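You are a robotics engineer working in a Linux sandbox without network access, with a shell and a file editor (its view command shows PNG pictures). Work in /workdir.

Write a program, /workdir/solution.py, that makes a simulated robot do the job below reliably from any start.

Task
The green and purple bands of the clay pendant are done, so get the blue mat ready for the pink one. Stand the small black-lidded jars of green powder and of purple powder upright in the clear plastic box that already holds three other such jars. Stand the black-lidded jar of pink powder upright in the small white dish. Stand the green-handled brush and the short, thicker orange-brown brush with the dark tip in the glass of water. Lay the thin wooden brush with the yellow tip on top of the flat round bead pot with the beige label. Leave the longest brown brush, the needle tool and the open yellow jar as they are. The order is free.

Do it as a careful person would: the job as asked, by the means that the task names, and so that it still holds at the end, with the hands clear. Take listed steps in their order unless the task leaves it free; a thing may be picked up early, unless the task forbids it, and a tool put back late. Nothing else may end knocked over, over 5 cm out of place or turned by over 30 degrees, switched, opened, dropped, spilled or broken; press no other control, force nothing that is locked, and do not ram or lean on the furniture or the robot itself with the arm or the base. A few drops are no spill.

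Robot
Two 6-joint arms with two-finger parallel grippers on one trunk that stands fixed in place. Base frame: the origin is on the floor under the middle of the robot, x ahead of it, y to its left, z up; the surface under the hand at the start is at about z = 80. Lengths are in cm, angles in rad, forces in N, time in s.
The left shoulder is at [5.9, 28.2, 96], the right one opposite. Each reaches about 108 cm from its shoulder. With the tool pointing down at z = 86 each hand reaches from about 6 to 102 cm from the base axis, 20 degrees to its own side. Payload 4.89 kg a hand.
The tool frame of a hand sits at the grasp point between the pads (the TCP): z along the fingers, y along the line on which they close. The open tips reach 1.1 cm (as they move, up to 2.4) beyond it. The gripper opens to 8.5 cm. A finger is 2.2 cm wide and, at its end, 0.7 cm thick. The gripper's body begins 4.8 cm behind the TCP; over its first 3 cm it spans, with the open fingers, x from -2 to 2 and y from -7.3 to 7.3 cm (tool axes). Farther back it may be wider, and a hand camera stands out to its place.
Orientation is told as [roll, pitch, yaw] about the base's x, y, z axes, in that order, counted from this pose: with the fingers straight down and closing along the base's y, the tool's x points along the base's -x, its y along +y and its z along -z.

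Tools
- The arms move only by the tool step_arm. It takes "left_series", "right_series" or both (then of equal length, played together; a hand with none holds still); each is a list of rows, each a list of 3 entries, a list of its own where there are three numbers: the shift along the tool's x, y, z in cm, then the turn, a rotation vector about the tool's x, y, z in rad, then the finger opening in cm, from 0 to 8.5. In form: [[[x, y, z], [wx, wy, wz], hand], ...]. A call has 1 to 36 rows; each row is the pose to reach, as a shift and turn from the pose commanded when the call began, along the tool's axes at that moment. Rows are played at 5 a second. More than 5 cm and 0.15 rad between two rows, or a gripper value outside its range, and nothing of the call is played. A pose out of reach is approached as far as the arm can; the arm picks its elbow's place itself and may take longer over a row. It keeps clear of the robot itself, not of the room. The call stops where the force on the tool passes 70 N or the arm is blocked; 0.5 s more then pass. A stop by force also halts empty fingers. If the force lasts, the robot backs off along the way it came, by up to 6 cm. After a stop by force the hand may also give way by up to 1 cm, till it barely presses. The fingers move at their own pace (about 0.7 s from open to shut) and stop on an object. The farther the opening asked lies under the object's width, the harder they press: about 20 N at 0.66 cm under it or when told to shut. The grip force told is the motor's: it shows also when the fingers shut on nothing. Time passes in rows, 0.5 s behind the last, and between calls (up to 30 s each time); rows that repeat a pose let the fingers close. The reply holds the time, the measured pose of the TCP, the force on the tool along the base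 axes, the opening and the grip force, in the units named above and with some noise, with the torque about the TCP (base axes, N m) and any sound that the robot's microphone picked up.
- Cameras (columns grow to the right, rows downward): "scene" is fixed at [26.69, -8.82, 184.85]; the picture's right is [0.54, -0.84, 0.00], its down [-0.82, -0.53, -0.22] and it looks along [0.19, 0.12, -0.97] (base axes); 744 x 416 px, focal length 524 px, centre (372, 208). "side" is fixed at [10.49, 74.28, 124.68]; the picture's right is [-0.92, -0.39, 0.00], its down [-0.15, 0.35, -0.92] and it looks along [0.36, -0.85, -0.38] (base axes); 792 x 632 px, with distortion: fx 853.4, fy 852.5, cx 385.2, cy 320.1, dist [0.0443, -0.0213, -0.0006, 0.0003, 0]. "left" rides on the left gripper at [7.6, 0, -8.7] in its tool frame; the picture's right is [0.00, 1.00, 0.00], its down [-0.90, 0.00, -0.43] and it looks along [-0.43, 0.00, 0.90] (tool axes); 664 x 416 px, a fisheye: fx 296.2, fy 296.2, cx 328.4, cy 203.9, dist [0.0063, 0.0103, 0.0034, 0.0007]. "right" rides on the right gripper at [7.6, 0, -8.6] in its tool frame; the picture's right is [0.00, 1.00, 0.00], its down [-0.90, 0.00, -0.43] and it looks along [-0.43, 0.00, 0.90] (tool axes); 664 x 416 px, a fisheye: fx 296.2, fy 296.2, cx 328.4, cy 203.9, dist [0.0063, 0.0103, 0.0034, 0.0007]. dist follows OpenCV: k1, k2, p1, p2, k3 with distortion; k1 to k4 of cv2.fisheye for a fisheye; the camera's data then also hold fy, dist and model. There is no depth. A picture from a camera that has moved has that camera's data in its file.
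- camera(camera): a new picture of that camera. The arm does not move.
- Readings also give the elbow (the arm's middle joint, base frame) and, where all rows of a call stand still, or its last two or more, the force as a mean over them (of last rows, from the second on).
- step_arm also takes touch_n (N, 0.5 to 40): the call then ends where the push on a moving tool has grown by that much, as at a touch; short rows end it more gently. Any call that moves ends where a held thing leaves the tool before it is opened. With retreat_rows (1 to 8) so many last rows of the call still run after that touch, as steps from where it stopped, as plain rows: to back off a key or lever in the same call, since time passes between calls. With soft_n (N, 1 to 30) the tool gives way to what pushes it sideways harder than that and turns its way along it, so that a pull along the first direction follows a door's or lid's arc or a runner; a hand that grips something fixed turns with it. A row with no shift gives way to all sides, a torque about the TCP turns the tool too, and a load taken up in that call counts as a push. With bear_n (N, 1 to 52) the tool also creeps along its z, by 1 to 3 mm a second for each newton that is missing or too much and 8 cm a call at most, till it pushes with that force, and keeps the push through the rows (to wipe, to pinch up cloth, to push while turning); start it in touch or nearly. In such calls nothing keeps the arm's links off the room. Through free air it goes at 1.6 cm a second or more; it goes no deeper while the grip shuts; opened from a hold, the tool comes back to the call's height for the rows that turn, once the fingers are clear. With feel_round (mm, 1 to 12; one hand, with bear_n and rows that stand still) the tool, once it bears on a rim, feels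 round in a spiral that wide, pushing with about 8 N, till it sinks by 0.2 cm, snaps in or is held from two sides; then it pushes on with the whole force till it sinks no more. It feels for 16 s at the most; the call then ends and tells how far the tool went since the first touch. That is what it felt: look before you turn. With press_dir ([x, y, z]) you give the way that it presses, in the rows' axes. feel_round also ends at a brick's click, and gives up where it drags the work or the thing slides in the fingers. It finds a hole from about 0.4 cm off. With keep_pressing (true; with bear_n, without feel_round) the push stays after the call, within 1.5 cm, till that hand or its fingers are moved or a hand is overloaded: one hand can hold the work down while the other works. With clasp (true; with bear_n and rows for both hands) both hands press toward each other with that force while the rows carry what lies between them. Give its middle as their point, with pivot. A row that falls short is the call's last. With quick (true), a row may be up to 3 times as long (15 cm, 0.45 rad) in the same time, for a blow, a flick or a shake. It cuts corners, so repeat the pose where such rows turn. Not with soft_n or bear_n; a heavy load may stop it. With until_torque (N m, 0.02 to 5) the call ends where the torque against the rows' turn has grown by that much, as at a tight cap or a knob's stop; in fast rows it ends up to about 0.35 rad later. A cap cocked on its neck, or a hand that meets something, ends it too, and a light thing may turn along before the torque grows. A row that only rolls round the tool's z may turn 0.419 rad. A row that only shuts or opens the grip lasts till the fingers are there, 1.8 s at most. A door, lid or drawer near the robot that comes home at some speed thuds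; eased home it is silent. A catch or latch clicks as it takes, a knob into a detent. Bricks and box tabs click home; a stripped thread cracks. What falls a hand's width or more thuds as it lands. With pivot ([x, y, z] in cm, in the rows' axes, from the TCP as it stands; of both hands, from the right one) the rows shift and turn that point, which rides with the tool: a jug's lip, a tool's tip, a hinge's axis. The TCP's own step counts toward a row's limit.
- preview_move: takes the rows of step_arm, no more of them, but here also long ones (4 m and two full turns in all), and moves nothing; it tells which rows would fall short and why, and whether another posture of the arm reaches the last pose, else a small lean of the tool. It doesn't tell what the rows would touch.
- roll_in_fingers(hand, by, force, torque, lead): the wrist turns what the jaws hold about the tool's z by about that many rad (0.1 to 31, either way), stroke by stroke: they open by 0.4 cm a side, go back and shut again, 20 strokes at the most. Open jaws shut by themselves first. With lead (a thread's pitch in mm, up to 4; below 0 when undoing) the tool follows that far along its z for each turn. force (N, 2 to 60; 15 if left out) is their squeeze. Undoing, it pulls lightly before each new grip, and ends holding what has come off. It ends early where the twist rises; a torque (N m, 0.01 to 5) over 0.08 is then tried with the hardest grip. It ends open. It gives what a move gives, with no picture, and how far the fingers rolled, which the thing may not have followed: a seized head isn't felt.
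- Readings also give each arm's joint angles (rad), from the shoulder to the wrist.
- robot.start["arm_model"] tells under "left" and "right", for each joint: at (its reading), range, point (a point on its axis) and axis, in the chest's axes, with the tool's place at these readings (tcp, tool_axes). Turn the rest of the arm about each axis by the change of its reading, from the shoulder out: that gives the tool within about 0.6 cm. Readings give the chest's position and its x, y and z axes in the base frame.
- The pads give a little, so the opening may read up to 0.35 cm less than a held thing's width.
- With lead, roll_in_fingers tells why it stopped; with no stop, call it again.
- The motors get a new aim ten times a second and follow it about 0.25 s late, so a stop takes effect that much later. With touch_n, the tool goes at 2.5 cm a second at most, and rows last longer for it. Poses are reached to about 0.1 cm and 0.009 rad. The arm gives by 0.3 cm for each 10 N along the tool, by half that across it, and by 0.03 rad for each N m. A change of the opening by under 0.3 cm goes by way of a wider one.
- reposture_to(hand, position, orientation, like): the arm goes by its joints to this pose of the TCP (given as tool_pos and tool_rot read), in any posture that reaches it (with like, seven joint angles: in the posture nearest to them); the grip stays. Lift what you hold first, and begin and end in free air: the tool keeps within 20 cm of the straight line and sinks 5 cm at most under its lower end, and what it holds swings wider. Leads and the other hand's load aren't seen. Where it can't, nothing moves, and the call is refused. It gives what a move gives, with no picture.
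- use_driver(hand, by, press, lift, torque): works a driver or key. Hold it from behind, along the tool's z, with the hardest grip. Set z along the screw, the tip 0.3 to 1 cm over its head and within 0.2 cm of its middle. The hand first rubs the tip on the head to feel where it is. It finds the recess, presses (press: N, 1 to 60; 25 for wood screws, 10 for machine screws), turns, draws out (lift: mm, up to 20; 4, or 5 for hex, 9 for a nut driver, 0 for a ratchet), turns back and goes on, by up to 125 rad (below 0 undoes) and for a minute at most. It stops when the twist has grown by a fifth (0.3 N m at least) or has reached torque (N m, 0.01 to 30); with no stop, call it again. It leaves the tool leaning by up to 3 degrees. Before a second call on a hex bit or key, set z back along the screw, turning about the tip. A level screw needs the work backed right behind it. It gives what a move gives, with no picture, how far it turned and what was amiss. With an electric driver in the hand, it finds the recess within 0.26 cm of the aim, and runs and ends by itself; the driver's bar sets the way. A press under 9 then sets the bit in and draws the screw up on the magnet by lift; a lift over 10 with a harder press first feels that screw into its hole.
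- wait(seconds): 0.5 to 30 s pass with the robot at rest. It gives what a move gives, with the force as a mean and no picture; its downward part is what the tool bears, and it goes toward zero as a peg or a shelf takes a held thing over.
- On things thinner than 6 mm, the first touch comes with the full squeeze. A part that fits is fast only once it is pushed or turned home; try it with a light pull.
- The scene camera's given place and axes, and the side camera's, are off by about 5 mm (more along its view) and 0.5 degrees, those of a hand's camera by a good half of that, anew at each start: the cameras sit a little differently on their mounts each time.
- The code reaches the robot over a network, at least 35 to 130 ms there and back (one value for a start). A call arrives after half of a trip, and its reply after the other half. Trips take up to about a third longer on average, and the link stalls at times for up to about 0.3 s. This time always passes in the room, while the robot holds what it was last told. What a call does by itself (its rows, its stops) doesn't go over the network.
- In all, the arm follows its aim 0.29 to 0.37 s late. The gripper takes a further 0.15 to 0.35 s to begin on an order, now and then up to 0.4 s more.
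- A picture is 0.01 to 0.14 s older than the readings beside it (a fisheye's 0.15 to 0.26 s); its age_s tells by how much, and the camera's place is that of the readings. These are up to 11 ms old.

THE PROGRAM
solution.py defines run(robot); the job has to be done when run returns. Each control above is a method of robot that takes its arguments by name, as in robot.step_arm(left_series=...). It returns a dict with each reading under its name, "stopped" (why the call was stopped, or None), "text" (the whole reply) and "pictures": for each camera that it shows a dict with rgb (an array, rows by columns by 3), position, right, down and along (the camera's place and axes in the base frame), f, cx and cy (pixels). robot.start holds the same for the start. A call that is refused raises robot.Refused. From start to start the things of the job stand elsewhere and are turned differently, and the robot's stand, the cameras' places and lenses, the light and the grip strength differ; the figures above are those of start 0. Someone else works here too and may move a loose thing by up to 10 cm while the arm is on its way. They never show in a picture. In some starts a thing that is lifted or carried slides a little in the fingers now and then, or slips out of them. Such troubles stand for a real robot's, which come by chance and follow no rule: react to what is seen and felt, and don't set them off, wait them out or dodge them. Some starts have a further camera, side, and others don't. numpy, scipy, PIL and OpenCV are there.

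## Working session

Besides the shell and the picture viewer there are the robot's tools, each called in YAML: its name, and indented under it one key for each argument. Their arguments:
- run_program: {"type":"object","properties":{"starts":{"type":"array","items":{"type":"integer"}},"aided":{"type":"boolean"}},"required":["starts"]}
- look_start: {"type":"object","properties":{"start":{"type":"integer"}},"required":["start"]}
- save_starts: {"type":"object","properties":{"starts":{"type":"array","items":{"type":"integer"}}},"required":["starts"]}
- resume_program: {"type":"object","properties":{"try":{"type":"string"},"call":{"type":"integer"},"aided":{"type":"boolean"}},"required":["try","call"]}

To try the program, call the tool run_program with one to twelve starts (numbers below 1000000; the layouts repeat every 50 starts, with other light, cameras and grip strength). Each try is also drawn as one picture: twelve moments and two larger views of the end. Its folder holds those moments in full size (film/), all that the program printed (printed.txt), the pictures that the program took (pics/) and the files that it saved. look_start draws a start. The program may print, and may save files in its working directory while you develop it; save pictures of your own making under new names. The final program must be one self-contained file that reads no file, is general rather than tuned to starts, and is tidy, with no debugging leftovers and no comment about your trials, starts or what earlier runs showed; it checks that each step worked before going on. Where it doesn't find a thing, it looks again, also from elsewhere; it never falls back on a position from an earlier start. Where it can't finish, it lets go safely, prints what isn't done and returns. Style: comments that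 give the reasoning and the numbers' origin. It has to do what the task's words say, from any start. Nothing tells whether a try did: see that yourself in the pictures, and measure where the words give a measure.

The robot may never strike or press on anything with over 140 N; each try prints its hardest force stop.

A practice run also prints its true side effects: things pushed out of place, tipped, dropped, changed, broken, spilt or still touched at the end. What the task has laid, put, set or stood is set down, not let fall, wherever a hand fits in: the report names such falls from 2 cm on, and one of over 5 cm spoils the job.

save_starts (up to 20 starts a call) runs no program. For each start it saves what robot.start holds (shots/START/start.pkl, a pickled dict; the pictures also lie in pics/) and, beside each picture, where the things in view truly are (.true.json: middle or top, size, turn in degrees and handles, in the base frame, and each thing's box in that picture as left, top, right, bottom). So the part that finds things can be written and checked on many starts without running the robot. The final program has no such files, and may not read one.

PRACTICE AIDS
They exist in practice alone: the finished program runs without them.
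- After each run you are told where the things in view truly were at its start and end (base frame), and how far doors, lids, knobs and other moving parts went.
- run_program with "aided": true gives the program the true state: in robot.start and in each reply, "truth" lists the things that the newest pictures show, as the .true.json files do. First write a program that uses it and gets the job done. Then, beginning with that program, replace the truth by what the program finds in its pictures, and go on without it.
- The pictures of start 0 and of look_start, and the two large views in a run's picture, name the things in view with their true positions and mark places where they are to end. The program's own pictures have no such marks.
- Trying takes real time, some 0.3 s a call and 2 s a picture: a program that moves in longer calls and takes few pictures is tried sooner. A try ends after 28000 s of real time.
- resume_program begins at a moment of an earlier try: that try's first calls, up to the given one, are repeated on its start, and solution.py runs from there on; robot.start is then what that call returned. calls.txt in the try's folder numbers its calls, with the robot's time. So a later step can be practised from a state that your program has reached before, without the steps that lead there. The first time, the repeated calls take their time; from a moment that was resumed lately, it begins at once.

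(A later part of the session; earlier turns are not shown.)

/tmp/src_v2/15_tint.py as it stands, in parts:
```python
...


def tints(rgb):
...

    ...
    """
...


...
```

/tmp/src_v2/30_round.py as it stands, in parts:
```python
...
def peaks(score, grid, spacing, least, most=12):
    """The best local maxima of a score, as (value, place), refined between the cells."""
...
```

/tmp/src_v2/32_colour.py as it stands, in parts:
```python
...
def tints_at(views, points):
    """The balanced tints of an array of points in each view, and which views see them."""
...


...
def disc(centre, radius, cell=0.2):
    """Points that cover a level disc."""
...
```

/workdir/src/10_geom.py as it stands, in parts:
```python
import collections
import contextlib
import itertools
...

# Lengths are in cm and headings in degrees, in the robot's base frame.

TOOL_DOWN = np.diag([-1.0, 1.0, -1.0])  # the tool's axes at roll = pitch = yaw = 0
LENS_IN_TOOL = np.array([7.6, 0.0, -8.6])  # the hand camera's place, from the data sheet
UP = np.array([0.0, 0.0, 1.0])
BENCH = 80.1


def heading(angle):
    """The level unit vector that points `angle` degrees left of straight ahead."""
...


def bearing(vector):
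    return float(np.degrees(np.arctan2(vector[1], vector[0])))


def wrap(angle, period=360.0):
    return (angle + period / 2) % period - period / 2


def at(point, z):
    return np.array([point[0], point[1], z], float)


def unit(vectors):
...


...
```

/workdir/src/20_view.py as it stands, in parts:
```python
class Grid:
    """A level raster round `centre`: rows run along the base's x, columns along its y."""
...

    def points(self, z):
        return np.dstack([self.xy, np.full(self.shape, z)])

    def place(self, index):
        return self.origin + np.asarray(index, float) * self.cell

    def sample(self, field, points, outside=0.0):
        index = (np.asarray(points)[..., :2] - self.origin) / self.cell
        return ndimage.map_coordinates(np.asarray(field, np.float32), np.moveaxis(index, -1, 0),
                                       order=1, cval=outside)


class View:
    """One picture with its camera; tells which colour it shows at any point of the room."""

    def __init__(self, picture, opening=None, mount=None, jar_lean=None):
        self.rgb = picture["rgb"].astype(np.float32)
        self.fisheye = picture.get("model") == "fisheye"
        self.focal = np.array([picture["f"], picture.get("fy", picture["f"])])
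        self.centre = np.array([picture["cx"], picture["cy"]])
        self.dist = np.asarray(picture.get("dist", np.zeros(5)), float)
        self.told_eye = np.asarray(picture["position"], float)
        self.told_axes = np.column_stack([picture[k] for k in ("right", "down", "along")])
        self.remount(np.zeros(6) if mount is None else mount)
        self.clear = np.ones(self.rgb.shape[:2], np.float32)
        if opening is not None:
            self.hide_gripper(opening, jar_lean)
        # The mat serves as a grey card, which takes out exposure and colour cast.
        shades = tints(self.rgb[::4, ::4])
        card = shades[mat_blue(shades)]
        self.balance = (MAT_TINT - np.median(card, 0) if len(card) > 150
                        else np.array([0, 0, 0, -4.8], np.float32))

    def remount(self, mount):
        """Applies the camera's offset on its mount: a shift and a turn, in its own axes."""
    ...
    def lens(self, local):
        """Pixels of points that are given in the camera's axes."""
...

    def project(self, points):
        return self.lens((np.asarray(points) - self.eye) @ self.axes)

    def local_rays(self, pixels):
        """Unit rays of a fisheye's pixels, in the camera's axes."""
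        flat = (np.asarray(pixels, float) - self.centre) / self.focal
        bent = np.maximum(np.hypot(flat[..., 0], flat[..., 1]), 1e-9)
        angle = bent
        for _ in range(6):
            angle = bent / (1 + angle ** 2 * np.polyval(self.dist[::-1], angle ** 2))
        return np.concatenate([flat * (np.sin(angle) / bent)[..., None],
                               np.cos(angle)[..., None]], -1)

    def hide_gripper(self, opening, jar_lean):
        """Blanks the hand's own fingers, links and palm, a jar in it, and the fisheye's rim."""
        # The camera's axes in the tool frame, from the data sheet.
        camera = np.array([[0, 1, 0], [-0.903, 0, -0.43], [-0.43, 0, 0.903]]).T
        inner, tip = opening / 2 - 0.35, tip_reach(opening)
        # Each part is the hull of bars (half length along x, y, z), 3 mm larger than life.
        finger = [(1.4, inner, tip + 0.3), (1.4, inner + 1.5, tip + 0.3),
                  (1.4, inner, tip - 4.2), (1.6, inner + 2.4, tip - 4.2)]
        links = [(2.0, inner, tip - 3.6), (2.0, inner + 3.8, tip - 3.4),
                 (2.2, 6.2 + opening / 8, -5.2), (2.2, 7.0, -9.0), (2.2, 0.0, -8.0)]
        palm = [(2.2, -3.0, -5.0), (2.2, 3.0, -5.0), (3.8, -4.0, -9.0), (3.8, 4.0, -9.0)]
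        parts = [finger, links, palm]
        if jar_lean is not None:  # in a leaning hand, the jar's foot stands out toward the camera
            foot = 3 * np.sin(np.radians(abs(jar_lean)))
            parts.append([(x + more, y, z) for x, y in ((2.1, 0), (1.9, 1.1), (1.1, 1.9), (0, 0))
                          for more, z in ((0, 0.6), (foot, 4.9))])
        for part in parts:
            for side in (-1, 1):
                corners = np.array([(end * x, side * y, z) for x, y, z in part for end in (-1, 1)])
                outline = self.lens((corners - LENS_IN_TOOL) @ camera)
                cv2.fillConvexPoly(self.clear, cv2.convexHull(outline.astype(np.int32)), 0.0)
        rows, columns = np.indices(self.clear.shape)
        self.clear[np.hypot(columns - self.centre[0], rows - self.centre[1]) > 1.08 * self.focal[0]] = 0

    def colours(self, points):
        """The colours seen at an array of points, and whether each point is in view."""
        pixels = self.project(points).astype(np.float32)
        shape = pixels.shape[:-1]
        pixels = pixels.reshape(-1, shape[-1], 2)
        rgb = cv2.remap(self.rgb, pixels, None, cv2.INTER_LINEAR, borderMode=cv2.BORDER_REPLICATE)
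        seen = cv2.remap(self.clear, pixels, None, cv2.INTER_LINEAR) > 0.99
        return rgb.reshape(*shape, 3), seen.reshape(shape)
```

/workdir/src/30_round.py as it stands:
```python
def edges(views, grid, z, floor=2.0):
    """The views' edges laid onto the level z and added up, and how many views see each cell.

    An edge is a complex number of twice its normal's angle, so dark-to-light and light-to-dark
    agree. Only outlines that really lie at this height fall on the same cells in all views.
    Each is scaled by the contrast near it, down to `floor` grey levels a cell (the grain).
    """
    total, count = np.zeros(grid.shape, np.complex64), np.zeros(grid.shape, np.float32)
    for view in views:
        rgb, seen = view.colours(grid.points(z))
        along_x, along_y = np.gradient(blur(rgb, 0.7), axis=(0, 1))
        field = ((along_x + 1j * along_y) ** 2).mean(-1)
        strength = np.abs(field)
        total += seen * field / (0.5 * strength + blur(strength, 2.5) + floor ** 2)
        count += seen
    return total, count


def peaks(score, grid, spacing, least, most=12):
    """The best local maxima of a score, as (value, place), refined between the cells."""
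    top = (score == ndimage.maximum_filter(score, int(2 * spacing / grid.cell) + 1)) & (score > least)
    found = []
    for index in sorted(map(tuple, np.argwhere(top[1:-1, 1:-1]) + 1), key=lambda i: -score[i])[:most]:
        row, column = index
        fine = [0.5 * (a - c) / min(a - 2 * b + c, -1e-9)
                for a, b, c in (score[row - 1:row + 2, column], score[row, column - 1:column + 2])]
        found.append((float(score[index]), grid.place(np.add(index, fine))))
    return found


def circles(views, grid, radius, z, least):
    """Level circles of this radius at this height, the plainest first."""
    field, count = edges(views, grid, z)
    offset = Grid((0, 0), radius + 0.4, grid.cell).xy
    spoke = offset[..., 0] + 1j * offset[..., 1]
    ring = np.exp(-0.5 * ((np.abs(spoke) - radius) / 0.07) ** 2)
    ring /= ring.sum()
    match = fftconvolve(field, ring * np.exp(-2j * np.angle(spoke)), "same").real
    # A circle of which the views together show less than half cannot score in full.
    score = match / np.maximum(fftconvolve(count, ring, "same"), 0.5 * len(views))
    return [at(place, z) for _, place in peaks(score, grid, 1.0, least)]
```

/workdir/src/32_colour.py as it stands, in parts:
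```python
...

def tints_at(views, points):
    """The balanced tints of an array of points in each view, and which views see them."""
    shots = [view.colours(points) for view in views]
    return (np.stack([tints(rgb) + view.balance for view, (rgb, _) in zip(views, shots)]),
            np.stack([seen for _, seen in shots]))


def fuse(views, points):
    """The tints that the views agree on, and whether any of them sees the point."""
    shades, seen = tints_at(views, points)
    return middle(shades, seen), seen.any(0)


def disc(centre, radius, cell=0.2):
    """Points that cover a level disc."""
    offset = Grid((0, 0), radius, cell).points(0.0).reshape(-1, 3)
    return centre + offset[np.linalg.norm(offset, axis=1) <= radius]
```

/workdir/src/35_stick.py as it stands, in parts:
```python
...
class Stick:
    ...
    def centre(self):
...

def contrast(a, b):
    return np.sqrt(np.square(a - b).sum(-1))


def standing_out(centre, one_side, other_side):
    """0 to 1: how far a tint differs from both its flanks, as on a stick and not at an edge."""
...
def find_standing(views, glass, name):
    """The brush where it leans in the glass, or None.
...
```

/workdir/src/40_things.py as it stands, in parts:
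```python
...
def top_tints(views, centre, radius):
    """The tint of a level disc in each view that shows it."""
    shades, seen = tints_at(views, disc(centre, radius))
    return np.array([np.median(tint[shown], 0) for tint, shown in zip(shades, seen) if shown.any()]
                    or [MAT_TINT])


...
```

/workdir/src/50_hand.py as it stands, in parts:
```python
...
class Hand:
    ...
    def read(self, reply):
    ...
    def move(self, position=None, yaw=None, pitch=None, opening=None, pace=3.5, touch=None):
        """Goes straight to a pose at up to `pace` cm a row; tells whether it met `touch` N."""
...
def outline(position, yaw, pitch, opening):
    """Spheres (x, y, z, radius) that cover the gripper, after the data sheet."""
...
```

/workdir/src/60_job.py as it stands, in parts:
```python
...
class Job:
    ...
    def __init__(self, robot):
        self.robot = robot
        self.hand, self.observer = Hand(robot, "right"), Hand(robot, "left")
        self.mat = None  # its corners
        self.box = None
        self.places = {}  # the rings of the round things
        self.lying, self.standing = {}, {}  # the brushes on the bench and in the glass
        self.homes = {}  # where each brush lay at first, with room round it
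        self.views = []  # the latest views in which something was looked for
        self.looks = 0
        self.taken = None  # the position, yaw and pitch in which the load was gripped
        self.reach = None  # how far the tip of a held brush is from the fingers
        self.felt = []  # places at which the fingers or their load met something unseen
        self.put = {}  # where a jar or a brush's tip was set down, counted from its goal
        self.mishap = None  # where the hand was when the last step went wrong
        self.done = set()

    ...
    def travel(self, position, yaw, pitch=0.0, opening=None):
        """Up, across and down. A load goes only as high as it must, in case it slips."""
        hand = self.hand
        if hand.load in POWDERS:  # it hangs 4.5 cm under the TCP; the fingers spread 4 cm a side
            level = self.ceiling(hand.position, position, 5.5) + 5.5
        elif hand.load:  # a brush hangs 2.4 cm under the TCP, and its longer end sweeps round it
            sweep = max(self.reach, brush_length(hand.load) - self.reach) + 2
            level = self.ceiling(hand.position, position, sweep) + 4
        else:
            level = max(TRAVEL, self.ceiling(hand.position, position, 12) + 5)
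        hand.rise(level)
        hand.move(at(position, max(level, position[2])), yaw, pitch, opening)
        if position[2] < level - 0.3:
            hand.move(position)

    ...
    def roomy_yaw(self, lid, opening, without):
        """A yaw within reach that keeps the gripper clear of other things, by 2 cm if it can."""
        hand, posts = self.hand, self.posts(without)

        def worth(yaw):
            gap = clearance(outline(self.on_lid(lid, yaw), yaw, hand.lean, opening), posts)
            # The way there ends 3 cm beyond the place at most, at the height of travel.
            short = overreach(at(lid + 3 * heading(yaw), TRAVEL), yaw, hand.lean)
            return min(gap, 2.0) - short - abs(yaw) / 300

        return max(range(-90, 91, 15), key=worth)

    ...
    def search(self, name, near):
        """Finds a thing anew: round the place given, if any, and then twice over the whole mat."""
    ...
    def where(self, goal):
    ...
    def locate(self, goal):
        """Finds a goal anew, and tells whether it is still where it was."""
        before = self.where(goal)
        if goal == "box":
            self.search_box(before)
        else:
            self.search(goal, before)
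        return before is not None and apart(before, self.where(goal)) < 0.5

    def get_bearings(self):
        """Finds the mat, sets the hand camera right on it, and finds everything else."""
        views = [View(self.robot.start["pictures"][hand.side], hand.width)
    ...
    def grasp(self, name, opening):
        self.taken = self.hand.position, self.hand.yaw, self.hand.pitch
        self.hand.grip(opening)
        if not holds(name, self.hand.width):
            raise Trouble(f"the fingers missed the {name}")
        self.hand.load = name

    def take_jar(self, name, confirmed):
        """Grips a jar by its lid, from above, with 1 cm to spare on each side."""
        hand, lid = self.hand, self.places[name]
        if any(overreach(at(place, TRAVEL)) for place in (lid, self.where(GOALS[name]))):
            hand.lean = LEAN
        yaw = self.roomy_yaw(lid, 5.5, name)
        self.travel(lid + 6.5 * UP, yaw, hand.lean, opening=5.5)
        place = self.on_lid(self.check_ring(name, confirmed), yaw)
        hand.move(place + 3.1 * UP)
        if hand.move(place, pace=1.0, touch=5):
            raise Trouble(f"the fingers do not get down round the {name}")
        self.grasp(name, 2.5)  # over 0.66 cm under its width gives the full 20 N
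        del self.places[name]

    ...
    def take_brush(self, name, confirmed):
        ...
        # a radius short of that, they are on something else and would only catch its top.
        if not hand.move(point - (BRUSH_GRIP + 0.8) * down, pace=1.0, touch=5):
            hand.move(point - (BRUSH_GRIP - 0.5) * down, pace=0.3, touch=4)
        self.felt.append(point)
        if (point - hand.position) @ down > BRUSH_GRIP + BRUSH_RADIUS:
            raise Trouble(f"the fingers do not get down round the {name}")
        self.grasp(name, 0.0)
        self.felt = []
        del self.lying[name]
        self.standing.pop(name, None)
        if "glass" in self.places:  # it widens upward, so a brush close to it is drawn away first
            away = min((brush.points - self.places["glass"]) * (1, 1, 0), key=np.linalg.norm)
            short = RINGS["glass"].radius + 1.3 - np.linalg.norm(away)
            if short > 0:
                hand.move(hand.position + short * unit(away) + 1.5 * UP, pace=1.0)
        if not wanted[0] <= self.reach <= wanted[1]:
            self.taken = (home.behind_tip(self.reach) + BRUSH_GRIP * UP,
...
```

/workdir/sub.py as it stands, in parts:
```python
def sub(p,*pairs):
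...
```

```bash
cd /workdir && rm -rf /tmp/src_v3 && cp -r src /tmp/src_v3 && python - <<'E'
from sub import sub
sub('src/60_job.py',
('''        hand, posts = self.hand, self.posts(without)

        def worth(yaw):''','''        hand = self.hand
        posts = np.vstack([self.posts(without), *((*place, 1.0) for place in self.felt)])

        def worth(yaw):'''),
('''        if hand.move(place, pace=1.0, touch=5):
            raise''','''        if hand.move(place, pace=1.0, touch=5):
            self.felt += [lid + side * heading(yaw + 90) for side in (-3.5, 3.5)]
            raise'''),
('''        self.hand.load = name
''','''        self.hand.load, self.felt = name, []
'''),
('''        self.felt = []
        del self.lying[name]''','''        del self.lying[name]'''),
('''            self.search(goal, before)
        return before''','''            self.search(goal, before)
        if goal == "glass":  # the brushes in it have gone along
            self.standing = {name: find_standing(self.views, self.places[goal], name) or brush
                             for name, brush in self.standing.items()}
        return before'''))

RULE='# '+'-'*98+'\n'
def head(f,title,rest=''):
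    s=open(f).read(); open(f,'w').write(RULE+'# '+title+'\n'+rest+s)

sub('src/10_geom.py',
('''import collections
''','''"""Gets the blue mat ready for the pink band of the clay pendant.

The green and purple jars go into the clear box and the pink jar into the dish; the yellow-tipped
brush is laid on the bead pot, and the short and the green brush are stood in the glass.

There is no depth, so things are found by laying hand-camera views from several sides onto the
height at which a thing's outline must be: only there do the views agree. The hand looks once more
just before it goes down, feels for the last centimetres, and looks again when it has let go. What
has slipped or been moved is searched for and taken anew.

Lengths are in cm and angles in degrees, in the robot's base frame.
"""

import collections
'''),
('''# Lengths are in cm and headings in degrees, in the robot's base frame.

''',RULE+'''# Geometry

'''),
('''BENCH = 80.1
''','''BENCH = 80.1  # the bench's 80 cm and the mat's 1 mm
'''),
('''def wrap(angle, period=360.0):
''','''def wrap(angle, period=360.0):
    """The same angle within half a period of zero."""
'''),
('''def bearing(vector):
''','''def bearing(vector):
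    """How many degrees left of straight ahead a vector points."""
'''),
('''def at(point, z):
''','''def at(point, z):
    """The point at the height z above or below another."""
'''))

open('src/15_tint.py','w').write(RULE+'''# Pictures

WARM, GREEN, ROSY, BRIGHT = range(4)  # the parts of a tint
MAT_TINT = np.array([-0.65, -0.12, -0.26, 0.0], np.float32)  # measured; brightness counts from it


def tints(rgb):
    """Log colour ratios, which do not depend on exposure, and the log brightness.

    warm: red over blue (wood +0.8); green: green over red and blue; rosy: red over green.
    """
    red, green, blue = np.moveaxis(np.log(rgb + 8.0), -1, 0)  # 8 grey levels drown the grain
    return np.stack([red - blue, 2 * green - red - blue, red - green, (red + green + blue) / 3], -1)


def mat_blue(shades):
    """Where tints are the mat's blue; the caps on the robot's joints are greener (+0.25)."""
    return (shades[..., WARM] < -0.4) & (shades[..., GREEN] < 0.06)


def contrast(a, b):
    return np.sqrt(np.square(a - b).sum(-1))


def blur(field, sigma):
    return cv2.GaussianBlur(np.asarray(field, np.float32), (0, 0), sigma)
''')

sub('src/20_view.py',
('''    def points(self, z):
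''','''    def points(self, z):
        """All its cells as points at the height z."""
'''),
('''    def place(self, index):
''','''    def place(self, index):
        """The x and y of a row and column, which may be fractions."""
'''),
('''    def sample(self, field, points, outside=0.0):
''','''    def sample(self, field, points, outside=0.0):
        """The values that a field on this raster has under any points."""
'''),
('''    """One picture with its camera; tells which colour it shows at any point of the room."""
''','''    """One picture with its camera; tells which colour it shows at any point of the room.

    A hand camera's view also takes the fingers' opening, the camera's offset on its mount, and
    the hand's pitch if it holds a jar.
    """
'''),
('''        # The mat serves as a grey card, which takes out exposure and colour cast.
''','''        # The mat serves as a grey card, which takes out exposure and colour cast. Where too
        # little of it shows, it is taken to be mid-grey in brightness (log 120).
'''),
('''    def project(self, points):
        return self.lens((np.asarray(points) - self.eye) @ self.axes)

    def local_rays(self, pixels):
        """Unit rays of a fisheye's pixels, in the camera's axes."""
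        flat = (np.asarray(pixels, float) - self.centre) / self.focal
        bent = np.maximum(np.hypot(flat[..., 0], flat[..., 1]), 1e-9)
        angle = bent
        for _ in range(6):
            angle = bent / (1 + angle ** 2 * np.polyval(self.dist[::-1], angle ** 2))
        return np.concatenate([flat * (np.sin(angle) / bent)[..., None],
                               np.cos(angle)[..., None]], -1)

''',''),
('''                outline = self.lens((corners - LENS_IN_TOOL) @ camera)
                cv2.fillConvexPoly(self.clear, cv2.convexHull(outline.astype(np.int32)), 0.0)
        rows, columns = np.indices(self.clear.shape)
        self.clear[np.hypot(columns - self.centre[0], rows - self.centre[1]) > 1.08 * self.focal[0]] = 0
''','''                pixels = self.lens((corners - LENS_IN_TOOL) @ camera)
                cv2.fillConvexPoly(self.clear, cv2.convexHull(pixels.astype(np.int32)), 0.0)
        rows, columns = np.indices(self.clear.shape)
        off_axis = np.hypot(columns - self.centre[0], rows - self.centre[1]) / self.focal[0]
        self.clear[off_axis > 1.08] = 0  # the image circle ends 62 degrees off the axis
'''),
('''        pixels = self.project(points).astype(np.float32)
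''','''        pixels = self.lens((points - self.eye) @ self.axes).astype(np.float32)
'''))

open('src/22_colour.py','w').write('''def tints_at(views, points):
    """The balanced tints of an array of points in each view, and which views see them."""
    shots = [view.colours(points) for view in views]
    return (np.stack([tints(rgb) + view.balance for view, (rgb, _) in zip(views, shots)]),
            np.stack([seen for _, seen in shots]))


def fuse(views, points):
    """The median tint of each point over the views that see it, and whether any of them does.

    Glare, and things that stand in the way, spoil one view of a point but seldom most of them.
    """
    shades, seen = tints_at(views, points)
    ranked = np.sort(np.where(seen[..., None], shades, np.inf), 0)
    count = seen.sum(0, keepdims=True)[..., None]
    low, high = (np.take_along_axis(ranked, np.maximum(rank, 0), 0)[0]
                 for rank in ((count - 1) // 2, count // 2))
    return np.where(count[0] > 0, (low + high) / 2, 0).astype(np.float32), seen.any(0)
''')
import os; os.remove('src/32_colour.py')

open('src/25_calib.py','w').write('''def shared_details(views, centre):
    """For each pair of views, the rays (in their cameras' axes) to details that both show."""
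    grid, level = Grid(centre, 28), BENCH + 0.6  # all the mat, at the height of its small things
    plans = []
    for view in views:
        rgb, seen = view.colours(grid.points(level))
        grey = np.log(rgb[..., :2].mean(-1) + 20)  # without blue, things stand out from the mat
        detail = blur(grey, 0.8) - blur(grey, 5)
        detail /= np.sqrt(blur(detail ** 2, 8)) + 0.03
        plans.append((view, np.clip(128 + 60 * detail, 0, 255).astype(np.uint8), seen))
    flow = dict(winSize=(15, 15), maxLevel=2)
    for (view_a, plan_a, seen_a), (view_b, plan_b, seen_b) in itertools.combinations(plans, 2):
        both = ndimage.minimum_filter(seen_a & seen_b, 25, mode="constant").astype(np.uint8)
        start = cv2.goodFeaturesToTrack(plan_a, 150, 0.05, 8, blockSize=7, mask=both)
        if start is None:
            continue
        end, found, error = cv2.calcOpticalFlowPyrLK(plan_a, plan_b, start, None, **flow)
        # A true match leads back to where it began, to half a millimetre.
        back = cv2.calcOpticalFlowPyrLK(plan_b, plan_a, end, None, **flow)[0]
        good = ((found > 0) & (error < 18) & (np.linalg.norm(back - start, axis=2) < 0.5))[:, 0]
        spots = [np.insert(grid.place(cells[good, 0, ::-1]), 2, level, 1) for cells in (start, end)]
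        yield [(view, unit((points - view.eye) @ view.axes))
               for view, points in zip((view_a, view_b), spots)]


def calibrate(views, centre):
    """Finds how a hand camera sits on its mount, and sets the views right.

    With the right mount, the rays from two pictures of the mat to the same detail meet.
    """
    pairs = list(shared_details(views, centre))

    def residuals(mount, tolerance):
        for view in views:
            view.remount(mount)
        misses = [np.zeros(0)]
        for (view_a, rays_a), (view_b, rays_b) in pairs:
            normals = unit(np.cross(rays_a @ view_a.axes.T, rays_b @ view_b.axes.T))
            misses.append(normals @ (view_b.eye - view_a.eye) / tolerance)
        misses = np.concatenate(misses)
        # A Cauchy loss leaves out false matches. The data sheet's 3 mm and 5 mrad are the prior.
        return np.concatenate([np.sign(misses) * np.sqrt(np.log1p(misses ** 2)),
                               mount / np.repeat([0.3, 0.005], 3)])

    mount = np.zeros(6)
    for tolerance in (0.2, 0.05):  # first the miss of a camera as it comes, then half a pixel
        mount = optimize.least_squares(residuals, mount, args=(tolerance,), x_scale="jac",
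                                       max_nfev=20).x
    for view in views:
        view.remount(mount)
    return mount
''')

sub('src/30_round.py',
('''def edges(views, grid, z, floor=2.0):''','''def edges(views, grid, z):'''),
('''    Each is scaled by the contrast near it, down to `floor` grey levels a cell (the grain).
''','''    Each is scaled by the contrast near it, down to the grain's 2 grey levels a cell, so that
    the faint rims of glass and clear plastic count nearly as much as a black lid's.
'''),
('''+ floor ** 2)''','''+ 2.0 ** 2)'''),
('''    """The best local maxima of a score, as (value, place), refined between the cells."""
    top = (score == ndimage.maximum_filter(score, int(2 * spacing / grid.cell) + 1)) & (score > least)
    found = []
    for index in sorted(map(tuple, np.argwhere(top[1:-1, 1:-1]) + 1), key=lambda i: -score[i])[:most]:
        row, column = index
        fine = [0.5 * (a - c) / min(a - 2 * b + c, -1e-9)
                for a, b, c in (score[row - 1:row + 2, column], score[row, column - 1:column + 2])]
        found.append((float(score[index]), grid.place(np.add(index, fine))))
    return found
''','''    """The places of a score's best local maxima, refined between the cells by a parabola."""
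    highest = ndimage.maximum_filter(score, int(2 * spacing / grid.cell) + 1)
    tops = np.argwhere(((score == highest) & (score > least))[1:-1, 1:-1]) + 1
    places = []
    for row, column in sorted(tops, key=lambda top: -score[tuple(top)])[:most]:
        fine = [0.5 * (a - c) / min(a - 2 * b + c, -1e-9)
                for a, b, c in (score[row - 1:row + 2, column], score[row, column - 1:column + 2])]
        places.append(grid.place(np.add((row, column), fine)))
    return places
'''),
('''    ring = np.exp(-0.5 * ((np.abs(spoke) - radius) / 0.07) ** 2)
''','''    ring = np.exp(-0.5 * ((np.abs(spoke) - radius) / 0.07) ** 2)  # a pixel covers 0.08 cm
'''),
('''for _, place in peaks(''','''for place in peaks('''))
sub('src/45_box.py',('''for _, place in peaks(''','''for place in peaks('''))
sub('src/40_things.py',
('''    shades, seen = tints_at(views, disc(centre, radius))
''','''    offsets = Grid((0, 0), radius, 0.2).points(0.0).reshape(-1, 3)
    shades, seen = tints_at(views, centre + offsets[np.linalg.norm(offsets, axis=1) <= radius])
'''))
sub('src/35_stick.py',('''def contrast(a, b):
    return np.sqrt(np.square(a - b).sum(-1))


''',''))
os.rename('src/35_stick.py','src/47_stick.py')
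E
grep -n "local_rays\|\.project(\|shrink(\|middle(\|disc(" src/*.py; cat src/47_stick.py | sed -n 1,50p
```

```text
BRUSH_RADIUS = 0.3
BRUSH_LEVEL = BENCH + BRUSH_RADIUS  # the axis of a brush that lies on the mat
FLANK = 0.65  # this far from its axis one is beside even the thickest handle (0.7 cm)

# Each brush from butt to tip, measured in the pictures: (length, tint, weight) of each part.
# The handles are much alike, so the parts near the tip count for more. The long brush and the
# needle tool are listed so that they are told from the others rather than taken for them.
BRUSHES = {
    "green brush": [(14.7, (-0.15, 0.27, -0.17, -0.1), 1), (3.5, (0.15, 0.0, 0.1, -0.25), 2)],
    "short brush": [(14.6, (0.85, 0.2, 0.33, 0.1), 1), (2.4, (0.3, -0.1, 0.2, -0.5), 3),
                    (0.8, (-0.1, 0.0, 0.0, -0.1), 1)],
    "yellow-tipped brush": [(16.0, (0.5, 0.05, 0.22, 0.1), 1), (2.7, (0.05, 0.0, 0.03, 0.1), 1),
                            (1.3, (0.9, 0.55, 0.2, 0.2), 5)],
    "long brush": [(22.7, (0.65, 0.13, 0.25, 0.1), 1), (3.8, (0.05, 0.05, 0.0, 0.3), 1),
                   (1.3, (0.5, 0.6, -0.03, -0.1), 1)],
    "needle tool": [(11.0, (0.8, 0.3, 0.25, 0.3), 1)],
}


def brush_length(name):
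    return sum(length for length, _, _ in BRUSHES[name])


class Stick:
    """A straight brush: its tip, the unit vector from butt to tip, and its length."""

    def __init__(self, tip, along, length):
        self.tip, self.along, self.length = tip, along, length

    def behind_tip(self, distance):
        return self.tip - np.multiply.outer(distance, self.along)

    @property
    def centre(self):
        return self.behind_tip(self.length / 2)

    @property
    def slope(self):
        """In degrees; above 0 if the tip is the lower end."""
        return float(np.degrees(np.arcsin(-self.along[2])))

    @property
    def points(self):
        return self.behind_tip(np.arange(0, self.length, 0.3))

    def runs_through(self, point, along):
        """Whether a line is this stick's own, to 0.5 cm and 5 degrees."""
        return (abs((point - self.centre) @ beside(self.along)) < 0.5
                and abs(wrap(bearing(along) - bearing(self.along), 180)) < 5)
```

```bash
cd /workdir && ls -la src && wc -l src/* && cat build.sh && cat wrap.py && cat tf.sh tg.sh
```

```text
total 104
drwxr-xr-x 2 agent agent  4096 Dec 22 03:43 .
drwxr-xr-x 8 agent agent  4096 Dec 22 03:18 ..
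-rw-r--r-- 1 agent agent  2603 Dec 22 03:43 10_geom.py
-rw-r--r-- 1 agent agent  1021 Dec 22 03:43 15_tint.py
-rw-r--r-- 1 agent agent  5717 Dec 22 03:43 20_view.py
-rw-r--r-- 1 agent agent   921 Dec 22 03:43 22_colour.py
-rw-r--r-- 1 agent agent  2762 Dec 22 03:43 25_calib.py
-rw-r--r-- 1 agent agent  2280 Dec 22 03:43 30_round.py
-rw-r--r-- 1 agent agent  4841 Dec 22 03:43 40_things.py
-rw-r--r-- 1 agent agent  6450 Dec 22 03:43 45_box.py
-rw-r--r-- 1 agent agent 12037 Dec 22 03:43 47_stick.py
-rw-r--r-- 1 agent agent  6210 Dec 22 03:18 50_hand.py
-rw-r--r-- 1 agent agent 31190 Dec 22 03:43 60_job.py
   74 src/10_geom.py
   27 src/15_tint.py
  101 src/20_view.py
   18 src/22_colour.py
   51 src/25_calib.py
   42 src/30_round.py
  102 src/40_things.py
  115 src/45_box.py
  232 src/47_stick.py
  134 src/50_hand.py
  600 src/60_job.py
 1496 total
#!/bin/bash
# usage: build.sh [dev [extra.py]]
cd /workdir
python - "$1" "$2" <<'Q'
import glob,sys
s='\n\n'.join(open(f).read() for f in sorted(glob.glob('src/*.py')))
if sys.argv[1]=='dev': s+=open('wrap.py').read()
if sys.argv[2]: s+=open(sys.argv[2]).read()
open('solution.py','w').write(s); compile(s,'solution.py','exec'); print(len(s.split('\n')),'lines')
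Q


# ---- development logging ----
import pickle as _pk, time as _tm, traceback as _tb
_LOG=[]; _T={}; _OUT=[]; _CTX=[]
def _n(*a):
    with np.printoptions(precision=2,suppress=True,linewidth=220): _OUT.append('  '*len(_CTX)+' '.join(str(x) for x in a))
def _s(x):
    with np.printoptions(precision=2,suppress=True,linewidth=220):
        if isinstance(x,Stick): return f'Stick(c={x.centre} tip={x.tip} yaw={bearing(x.along):.1f} el={np.degrees(np.arcsin(-x.along[2])):.0f} {getattr(x,"score","")})'
        if isinstance(x,Box): return f'Box({x.centre} {x.angle} score={getattr(x,"score",0):.2f} filled={x.filled:.0f})'
        if isinstance(x,View): return f'v{getattr(x,"no","")}'
        if isinstance(x,np.ndarray) and x.size>12: return '..'
        if isinstance(x,dict): return '{'+', '.join(f'{k}: {_s(v)}' for k,v in x.items())+'}'
        if isinstance(x,(list,tuple,set)): return '['+' '.join(_s(v) for v in x)+']'
        if isinstance(x,(float,np.floating)): return f'{x:.2f}'
        if isinstance(x,(Job,Hand)): return ''
        return str(x).replace('\n','')
def _trace(owner,name,quiet=False):
    f=globals()[name] if owner is None else getattr(owner,name)
    def g(*a,**k):
        if not quiet: _n('>',name,_s(a))
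        _CTX.append(name); t=_tm.process_time()
        try: r=f(*a,**k)
        except Exception as e:
            _CTX.pop(); _n('!',name,repr(e)); raise
        _CTX.pop()
        if quiet or r is not None: _n('=',name,_s(a) if quiet else '','->',_s(r),f'({_tm.process_time()-t:.1f}s)')
        return r
    if owner is None: globals()[name]=g
    else: setattr(owner,name,g)
for _k in 'persist search take_jar take_brush into_box into_dish into_glass onto_pot inspect let_go search_box box_among right_jar'.split():
    if hasattr(Job,_k): _trace(Job,_k)
for _k in 'check_ring grip_point glass_pose in_place tip_in_hand pot_yaw'.split():
    if hasattr(Job,_k): _trace(Job,_k,True)
for _k in 'unmoved free_spot'.split(): _trace(Box,_k,True)
for _k in 'find_mat calibrate jar_clusters find_box name_jars glass_moved find_round find_brush_again find_propped find_standing read_stick straighten rings find_toppled'.split():
    if _k in globals(): _trace(None,_k,True)
class _Robot:
    def __init__(s,r): s.r=r; s.start=r.start; s.Refused=r.Refused; s.n=0; s.truth(r.start)
    def truth(s,r):
        for t in r.get('truth') or []:
            key=t['name']+('' if 'centre' in t else ' top'); o=_T.get(key); p=lambda t:np.array(t.get('centre',t.get('top')))
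            if not any(k in t['name'] for k in('lid','stamp','scrap','top')) and 'centre' in t and o is not None and (np.linalg.norm(p(o)-p(t))>0.15 or abs((o.get('tilt') or 0)-(t.get('tilt') or 0))>2): _n('TRUTH',t['name'],p(t),'yaw',t.get('yaw'),'tilt',t.get('tilt'))
            _T[key]=t
    def step_arm(s,**k):
        r=s.r.step_arm(**k); s.n+=1; h='left' if 'left_series' in k else 'right'
        _n(f'#{s.n}',h[0],'t',r['t'],r[h+'_tool_pos'],np.round(np.degrees(r[h+'_tool_rot'][1:]),0),'w',r[h+'_width'],'F',r[h+'_force'],k.get('touch_n',''),(r['stopped'] or '').replace('the force on the tool changed by as much as was asked','TOUCH').replace('stopped in row','').replace('(right hand)','').split(';')[0][:75],' '.join(l for l in r['text'].split('\n') if 'sound' in l or 'hear' in l))
        s.truth(r); return r
    def camera(s,camera):
        r=s.r.camera(camera=camera); s.n+=1; s.truth(r); s.pic=r['pictures'][camera]
        if camera=='scene': _LOG.append(dict(tag='scene',cam=camera,pic=s.pic,truth=dict(_T),n=s.n))
        return r
    def __getattr__(s,k):
        s.n+=1; return getattr(s.r,k)
_look=Hand.look
def _lookd(h):
    v=_look(h); v.no=len(_LOG)
    _LOG.append(dict(tag='/'.join(_CTX),cam=h.side,pic=h.robot.pic,truth=dict(_T),w=h.width,mount=h.mount,jar=h.lean if h.load in POWDERS else None,n=h.robot.n,pos=h.position,axes=h.axes)); _n('view',v.no,h.side)
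    return v
Hand.look=_lookd
_run=run
def run(robot):
    try: _run(_Robot(robot))
    except Exception: _n(_tb.format_exc()); raise
    finally:
        _pk.dump(_LOG,open('log.pkl','wb')); open('trace.txt','w').write('\n'.join(_OUT)+'\n')
#!/bin/bash
# tf.sh run from-pattern lines
grep -v "read_stick\|straighten \[\[v1 \|= rings\|= find_round\|^ *view" runs/$1/trace.txt | grep -A$3 -m1 "$2" | sed 's/^ *//' | cut -c1-${4:-170}
#!/bin/bash
# tg.sh run from n : only truth, troubles, touches and finds
grep -A100000 -m1 "$2" runs/$1/trace.txt | sed 's/^ *//' | grep "^TRUTH\|^DROP\|^! [it]\|TOUCH\|force\|^= find_propped\|^= grip_point\|^> take\|^= in_place\|^> into\|^> onto" | sed 's/\[\[v[0-9 v]*\]//; s/ paint brush//; s/Stick(c=\([^]]*\]\) tip=[^]]*\]/\1/g; s/^= find_propped.*->/propped/; s/ dict_values.*\])//; s/ F \[.*\]//; s/^= grip_point.*->/grip/' | head -$3 | cut -c1-110
```

```bash
cd /workdir && cat src/10_geom.py src/15_tint.py src/20_view.py src/22_colour.py src/25_calib.py
```

```text
"""Gets the blue mat ready for the pink band of the clay pendant.

The green and purple jars go into the clear box and the pink jar into the dish; the yellow-tipped
brush is laid on the bead pot, and the short and the green brush are stood in the glass.

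There is no depth, so things are found by laying hand-camera views from several sides onto the
height at which a thing's outline must be: only there do the views agree. The hand looks once more
just before it goes down, feels for the last centimetres, and looks again when it has let go. What
has slipped or been moved is searched for and taken anew.

Lengths are in cm and angles in degrees, in the robot's base frame.
"""

import collections
import contextlib
import itertools

import cv2
import numpy as np
from scipy import ndimage, optimize
from scipy.signal import fftconvolve
from scipy.spatial.transform import Rotation

# --------------------------------------------------------------------------------------------------
# Geometry

TOOL_DOWN = np.diag([-1.0, 1.0, -1.0])  # the tool's axes at roll = pitch = yaw = 0
LENS_IN_TOOL = np.array([7.6, 0.0, -8.6])  # the hand camera's place, from the data sheet
UP = np.array([0.0, 0.0, 1.0])
BENCH = 80.1  # the bench's 80 cm and the mat's 1 mm


def heading(angle):
    """The level unit vector that points `angle` degrees left of straight ahead."""
    return np.array([np.cos(np.radians(angle)), np.sin(np.radians(angle)), 0.0])


def bearing(vector):
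    """How many degrees left of straight ahead a vector points."""
    return float(np.degrees(np.arctan2(vector[1], vector[0])))


def wrap(angle, period=360.0):
    """The same angle within half a period of zero."""
    return (angle + period / 2) % period - period / 2


def at(point, z):
    """The point at the height z above or below another."""
    return np.array([point[0], point[1], z], float)


def unit(vectors):
    return vectors / np.maximum(np.linalg.norm(vectors, axis=-1, keepdims=True), 1e-9)


def beside(along):
    """The level unit vector to the left of a direction."""
    return unit(np.cross(UP, along))


def apart(a, b):
    """Distance seen from above."""
    return float(np.hypot(a[0] - b[0], a[1] - b[1]))


def tool_axes(yaw, pitch=0.0):
    """Fingers down, the camera behind them as seen along `yaw`; pitch swings the tips back."""
    return Rotation.from_euler("yz", [pitch, yaw], degrees=True).as_matrix() @ TOOL_DOWN


def tip_reach(opening):
    """How far the fingertips stand out beyond the TCP: 1.1 cm open, 2.4 cm shut, on an arc."""
    return 2.4 - 1.3 * (max(opening - 1.0, 0.0) / 7.5) ** 2
# --------------------------------------------------------------------------------------------------
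# Pictures

WARM, GREEN, ROSY, BRIGHT = range(4)  # the parts of a tint
MAT_TINT = np.array([-0.65, -0.12, -0.26, 0.0], np.float32)  # measured; brightness counts from it


def tints(rgb):
    """Log colour ratios, which do not depend on exposure, and the log brightness.

    warm: red over blue (wood +0.8); green: green over red and blue; rosy: red over green.
    """
    red, green, blue = np.moveaxis(np.log(rgb + 8.0), -1, 0)  # 8 grey levels drown the grain
    return np.stack([red - blue, 2 * green - red - blue, red - green, (red + green + blue) / 3], -1)


def mat_blue(shades):
    """Where tints are the mat's blue; the caps on the robot's joints are greener (+0.25)."""
    return (shades[..., WARM] < -0.4) & (shades[..., GREEN] < 0.06)


def contrast(a, b):
    return np.sqrt(np.square(a - b).sum(-1))


def blur(field, sigma):
    return cv2.GaussianBlur(np.asarray(field, np.float32), (0, 0), sigma)
class Grid:
    """A level raster round `centre`: rows run along the base's x, columns along its y."""

    def __init__(self, centre, half, cell=0.1):
        count = np.ceil(np.broadcast_to(half, 2) / cell).astype(int)
        self.cell = cell
        self.origin = np.asarray(centre[:2], float) - count * cell
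        self.shape = tuple(2 * count + 1)
        self.xy = np.stack(np.indices(self.shape), -1) * cell + self.origin

    def points(self, z):
        """All its cells as points at the height z."""
        return np.dstack([self.xy, np.full(self.shape, z)])

    def place(self, index):
        """The x and y of a row and column, which may be fractions."""
        return self.origin + np.asarray(index, float) * self.cell

    def sample(self, field, points, outside=0.0):
        """The values that a field on this raster has under any points."""
        index = (np.asarray(points)[..., :2] - self.origin) / self.cell
        return ndimage.map_coordinates(np.asarray(field, np.float32), np.moveaxis(index, -1, 0),
                                       order=1, cval=outside)


class View:
    """One picture with its camera; tells which colour it shows at any point of the room.

    A hand camera's view also takes the fingers' opening, the camera's offset on its mount, and
    the hand's pitch if it holds a jar.
    """

    def __init__(self, picture, opening=None, mount=None, jar_lean=None):
        self.rgb = picture["rgb"].astype(np.float32)
        self.fisheye = picture.get("model") == "fisheye"
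        self.focal = np.array([picture["f"], picture.get("fy", picture["f"])])
        self.centre = np.array([picture["cx"], picture["cy"]])
        self.dist = np.asarray(picture.get("dist", np.zeros(5)), float)
        self.told_eye = np.asarray(picture["position"], float)
        self.told_axes = np.column_stack([picture[k] for k in ("right", "down", "along")])
        self.remount(np.zeros(6) if mount is None else mount)
        self.clear = np.ones(self.rgb.shape[:2], np.float32)
        if opening is not None:
            self.hide_gripper(opening, jar_lean)
        # The mat serves as a grey card, which takes out exposure and colour cast. Where too
        # little of it shows, it is taken to be mid-grey in brightness (log 120).
        shades = tints(self.rgb[::4, ::4])
        card = shades[mat_blue(shades)]
        self.balance = (MAT_TINT - np.median(card, 0) if len(card) > 150
                        else np.array([0, 0, 0, -4.8], np.float32))

    def remount(self, mount):
        """Applies the camera's offset on its mount: a shift and a turn, in its own axes."""
        self.eye = self.told_eye + self.told_axes @ mount[:3]
        self.axes = self.told_axes @ Rotation.from_rotvec(mount[3:]).as_matrix()

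    def lens(self, local):
        """Pixels of points that are given in the camera's axes."""
        side, depth = local[..., :2], local[..., 2]
        radius = np.maximum(np.hypot(side[..., 0], side[..., 1]), 1e-6)
        if self.fisheye:
            angle = np.arctan2(radius, depth)
            bent = angle * (1 + angle ** 2 * np.polyval(self.dist[::-1], angle ** 2))
        else:  # the tangential terms come to less than a pixel
            slope = np.minimum(radius / np.maximum(depth, 1e-3), 2.0)
            bent = slope * (1 + self.dist[0] * slope ** 2 + self.dist[1] * slope ** 4)
        return side * (bent / radius)[..., None] * self.focal + self.centre

    def hide_gripper(self, opening, jar_lean):
        """Blanks the hand's own fingers, links and palm, a jar in it, and the fisheye's rim."""
        # The camera's axes in the tool frame, from the data sheet.
        camera = np.array([[0, 1, 0], [-0.903, 0, -0.43], [-0.43, 0, 0.903]]).T
        inner, tip = opening / 2 - 0.35, tip_reach(opening)
        # Each part is the hull of bars (half length along x, y, z), 3 mm larger than life.
        finger = [(1.4, inner, tip + 0.3), (1.4, inner + 1.5, tip + 0.3),
                  (1.4, inner, tip - 4.2), (1.6, inner + 2.4, tip - 4.2)]
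        links = [(2.0, inner, tip - 3.6), (2.0, inner + 3.8, tip - 3.4),
                 (2.2, 6.2 + opening / 8, -5.2), (2.2, 7.0, -9.0), (2.2, 0.0, -8.0)]
        palm = [(2.2, -3.0, -5.0), (2.2, 3.0, -5.0), (3.8, -4.0, -9.0), (3.8, 4.0, -9.0)]
        parts = [finger, links, palm]
        if jar_lean is not None:  # in a leaning hand, the jar's foot stands out toward the camera
            foot = 3 * np.sin(np.radians(abs(jar_lean)))
            parts.append([(x + more, y, z) for x, y in ((2.1, 0), (1.9, 1.1), (1.1, 1.9), (0, 0))
                          for more, z in ((0, 0.6), (foot, 4.9))])
        for part in parts:
            for side in (-1, 1):
                corners = np.array([(end * x, side * y, z) for x, y, z in part for end in (-1, 1)])
                pixels = self.lens((corners - LENS_IN_TOOL) @ camera)
                cv2.fillConvexPoly(self.clear, cv2.convexHull(pixels.astype(np.int32)), 0.0)
        rows, columns = np.indices(self.clear.shape)
        off_axis = np.hypot(columns - self.centre[0], rows - self.centre[1]) / self.focal[0]
        self.clear[off_axis > 1.08] = 0  # the image circle ends 62 degrees off the axis

    def colours(self, points):
        """The colours seen at an array of points, and whether each point is in view."""
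        pixels = self.lens((points - self.eye) @ self.axes).astype(np.float32)
        shape = pixels.shape[:-1]
        pixels = pixels.reshape(-1, shape[-1], 2)
        rgb = cv2.remap(self.rgb, pixels, None, cv2.INTER_LINEAR, borderMode=cv2.BORDER_REPLICATE)
        seen = cv2.remap(self.clear, pixels, None, cv2.INTER_LINEAR) > 0.99
        return rgb.reshape(*shape, 3), seen.reshape(shape)
def tints_at(views, points):
    """The balanced tints of an array of points in each view, and which views see them."""
    shots = [view.colours(points) for view in views]
    return (np.stack([tints(rgb) + view.balance for view, (rgb, _) in zip(views, shots)]),
            np.stack([seen for _, seen in shots]))


def fuse(views, points):
    """The median tint of each point over the views that see it, and whether any of them does.

    Glare, and things that stand in the way, spoil one view of a point but seldom most of them.
    """
    shades, seen = tints_at(views, points)
    ranked = np.sort(np.where(seen[..., None], shades, np.inf), 0)
    count = seen.sum(0, keepdims=True)[..., None]
    low, high = (np.take_along_axis(ranked, np.maximum(rank, 0), 0)[0]
                 for rank in ((count - 1) // 2, count // 2))
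    return np.where(count[0] > 0, (low + high) / 2, 0).astype(np.float32), seen.any(0)
def shared_details(views, centre):
    """For each pair of views, the rays (in their cameras' axes) to details that both show."""
    grid, level = Grid(centre, 28), BENCH + 0.6  # all the mat, at the height of its small things
    plans = []
    for view in views:
        rgb, seen = view.colours(grid.points(level))
        grey = np.log(rgb[..., :2].mean(-1) + 20)  # without blue, things stand out from the mat
        detail = blur(grey, 0.8) - blur(grey, 5)
        detail /= np.sqrt(blur(detail ** 2, 8)) + 0.03
        plans.append((view, np.clip(128 + 60 * detail, 0, 255).astype(np.uint8), seen))
    flow = dict(winSize=(15, 15), maxLevel=2)
    for (view_a, plan_a, seen_a), (view_b, plan_b, seen_b) in itertools.combinations(plans, 2):
        both = ndimage.minimum_filter(seen_a & seen_b, 25, mode="constant").astype(np.uint8)
        start = cv2.goodFeaturesToTrack(plan_a, 150, 0.05, 8, blockSize=7, mask=both)
        if start is None:
            continue
        end, found, error = cv2.calcOpticalFlowPyrLK(plan_a, plan_b, start, None, **flow)
        # A true match leads back to where it began, to half a millimetre.
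        back = cv2.calcOpticalFlowPyrLK(plan_b, plan_a, end, None, **flow)[0]
        good = ((found > 0) & (error < 18) & (np.linalg.norm(back - start, axis=2) < 0.5))[:, 0]
        spots = [np.insert(grid.place(cells[good, 0, ::-1]), 2, level, 1) for cells in (start, end)]
        yield [(view, unit((points - view.eye) @ view.axes))
               for view, points in zip((view_a, view_b), spots)]


def calibrate(views, centre):
    """Finds how a hand camera sits on its mount, and sets the views right.

    With the right mount, the rays from two pictures of the mat to the same detail meet.
    """
    pairs = list(shared_details(views, centre))

    def residuals(mount, tolerance):
        for view in views:
            view.remount(mount)
        misses = [np.zeros(0)]
        for (view_a, rays_a), (view_b, rays_b) in pairs:
            normals = unit(np.cross(rays_a @ view_a.axes.T, rays_b @ view_b.axes.T))
            misses.append(normals @ (view_b.eye - view_a.eye) / tolerance)
        misses = np.concatenate(misses)
        # A Cauchy loss leaves out false matches. The data sheet's 3 mm and 5 mrad are the prior.
        return np.concatenate([np.sign(misses) * np.sqrt(np.log1p(misses ** 2)),
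                               mount / np.repeat([0.3, 0.005], 3)])

    mount = np.zeros(6)
    for tolerance in (0.2, 0.05):  # first the miss of a camera as it comes, then half a pixel
        mount = optimize.least_squares(residuals, mount, args=(tolerance,), x_scale="jac",
                                       max_nfev=20).x
    for view in views:
        view.remount(mount)
    return mount
```

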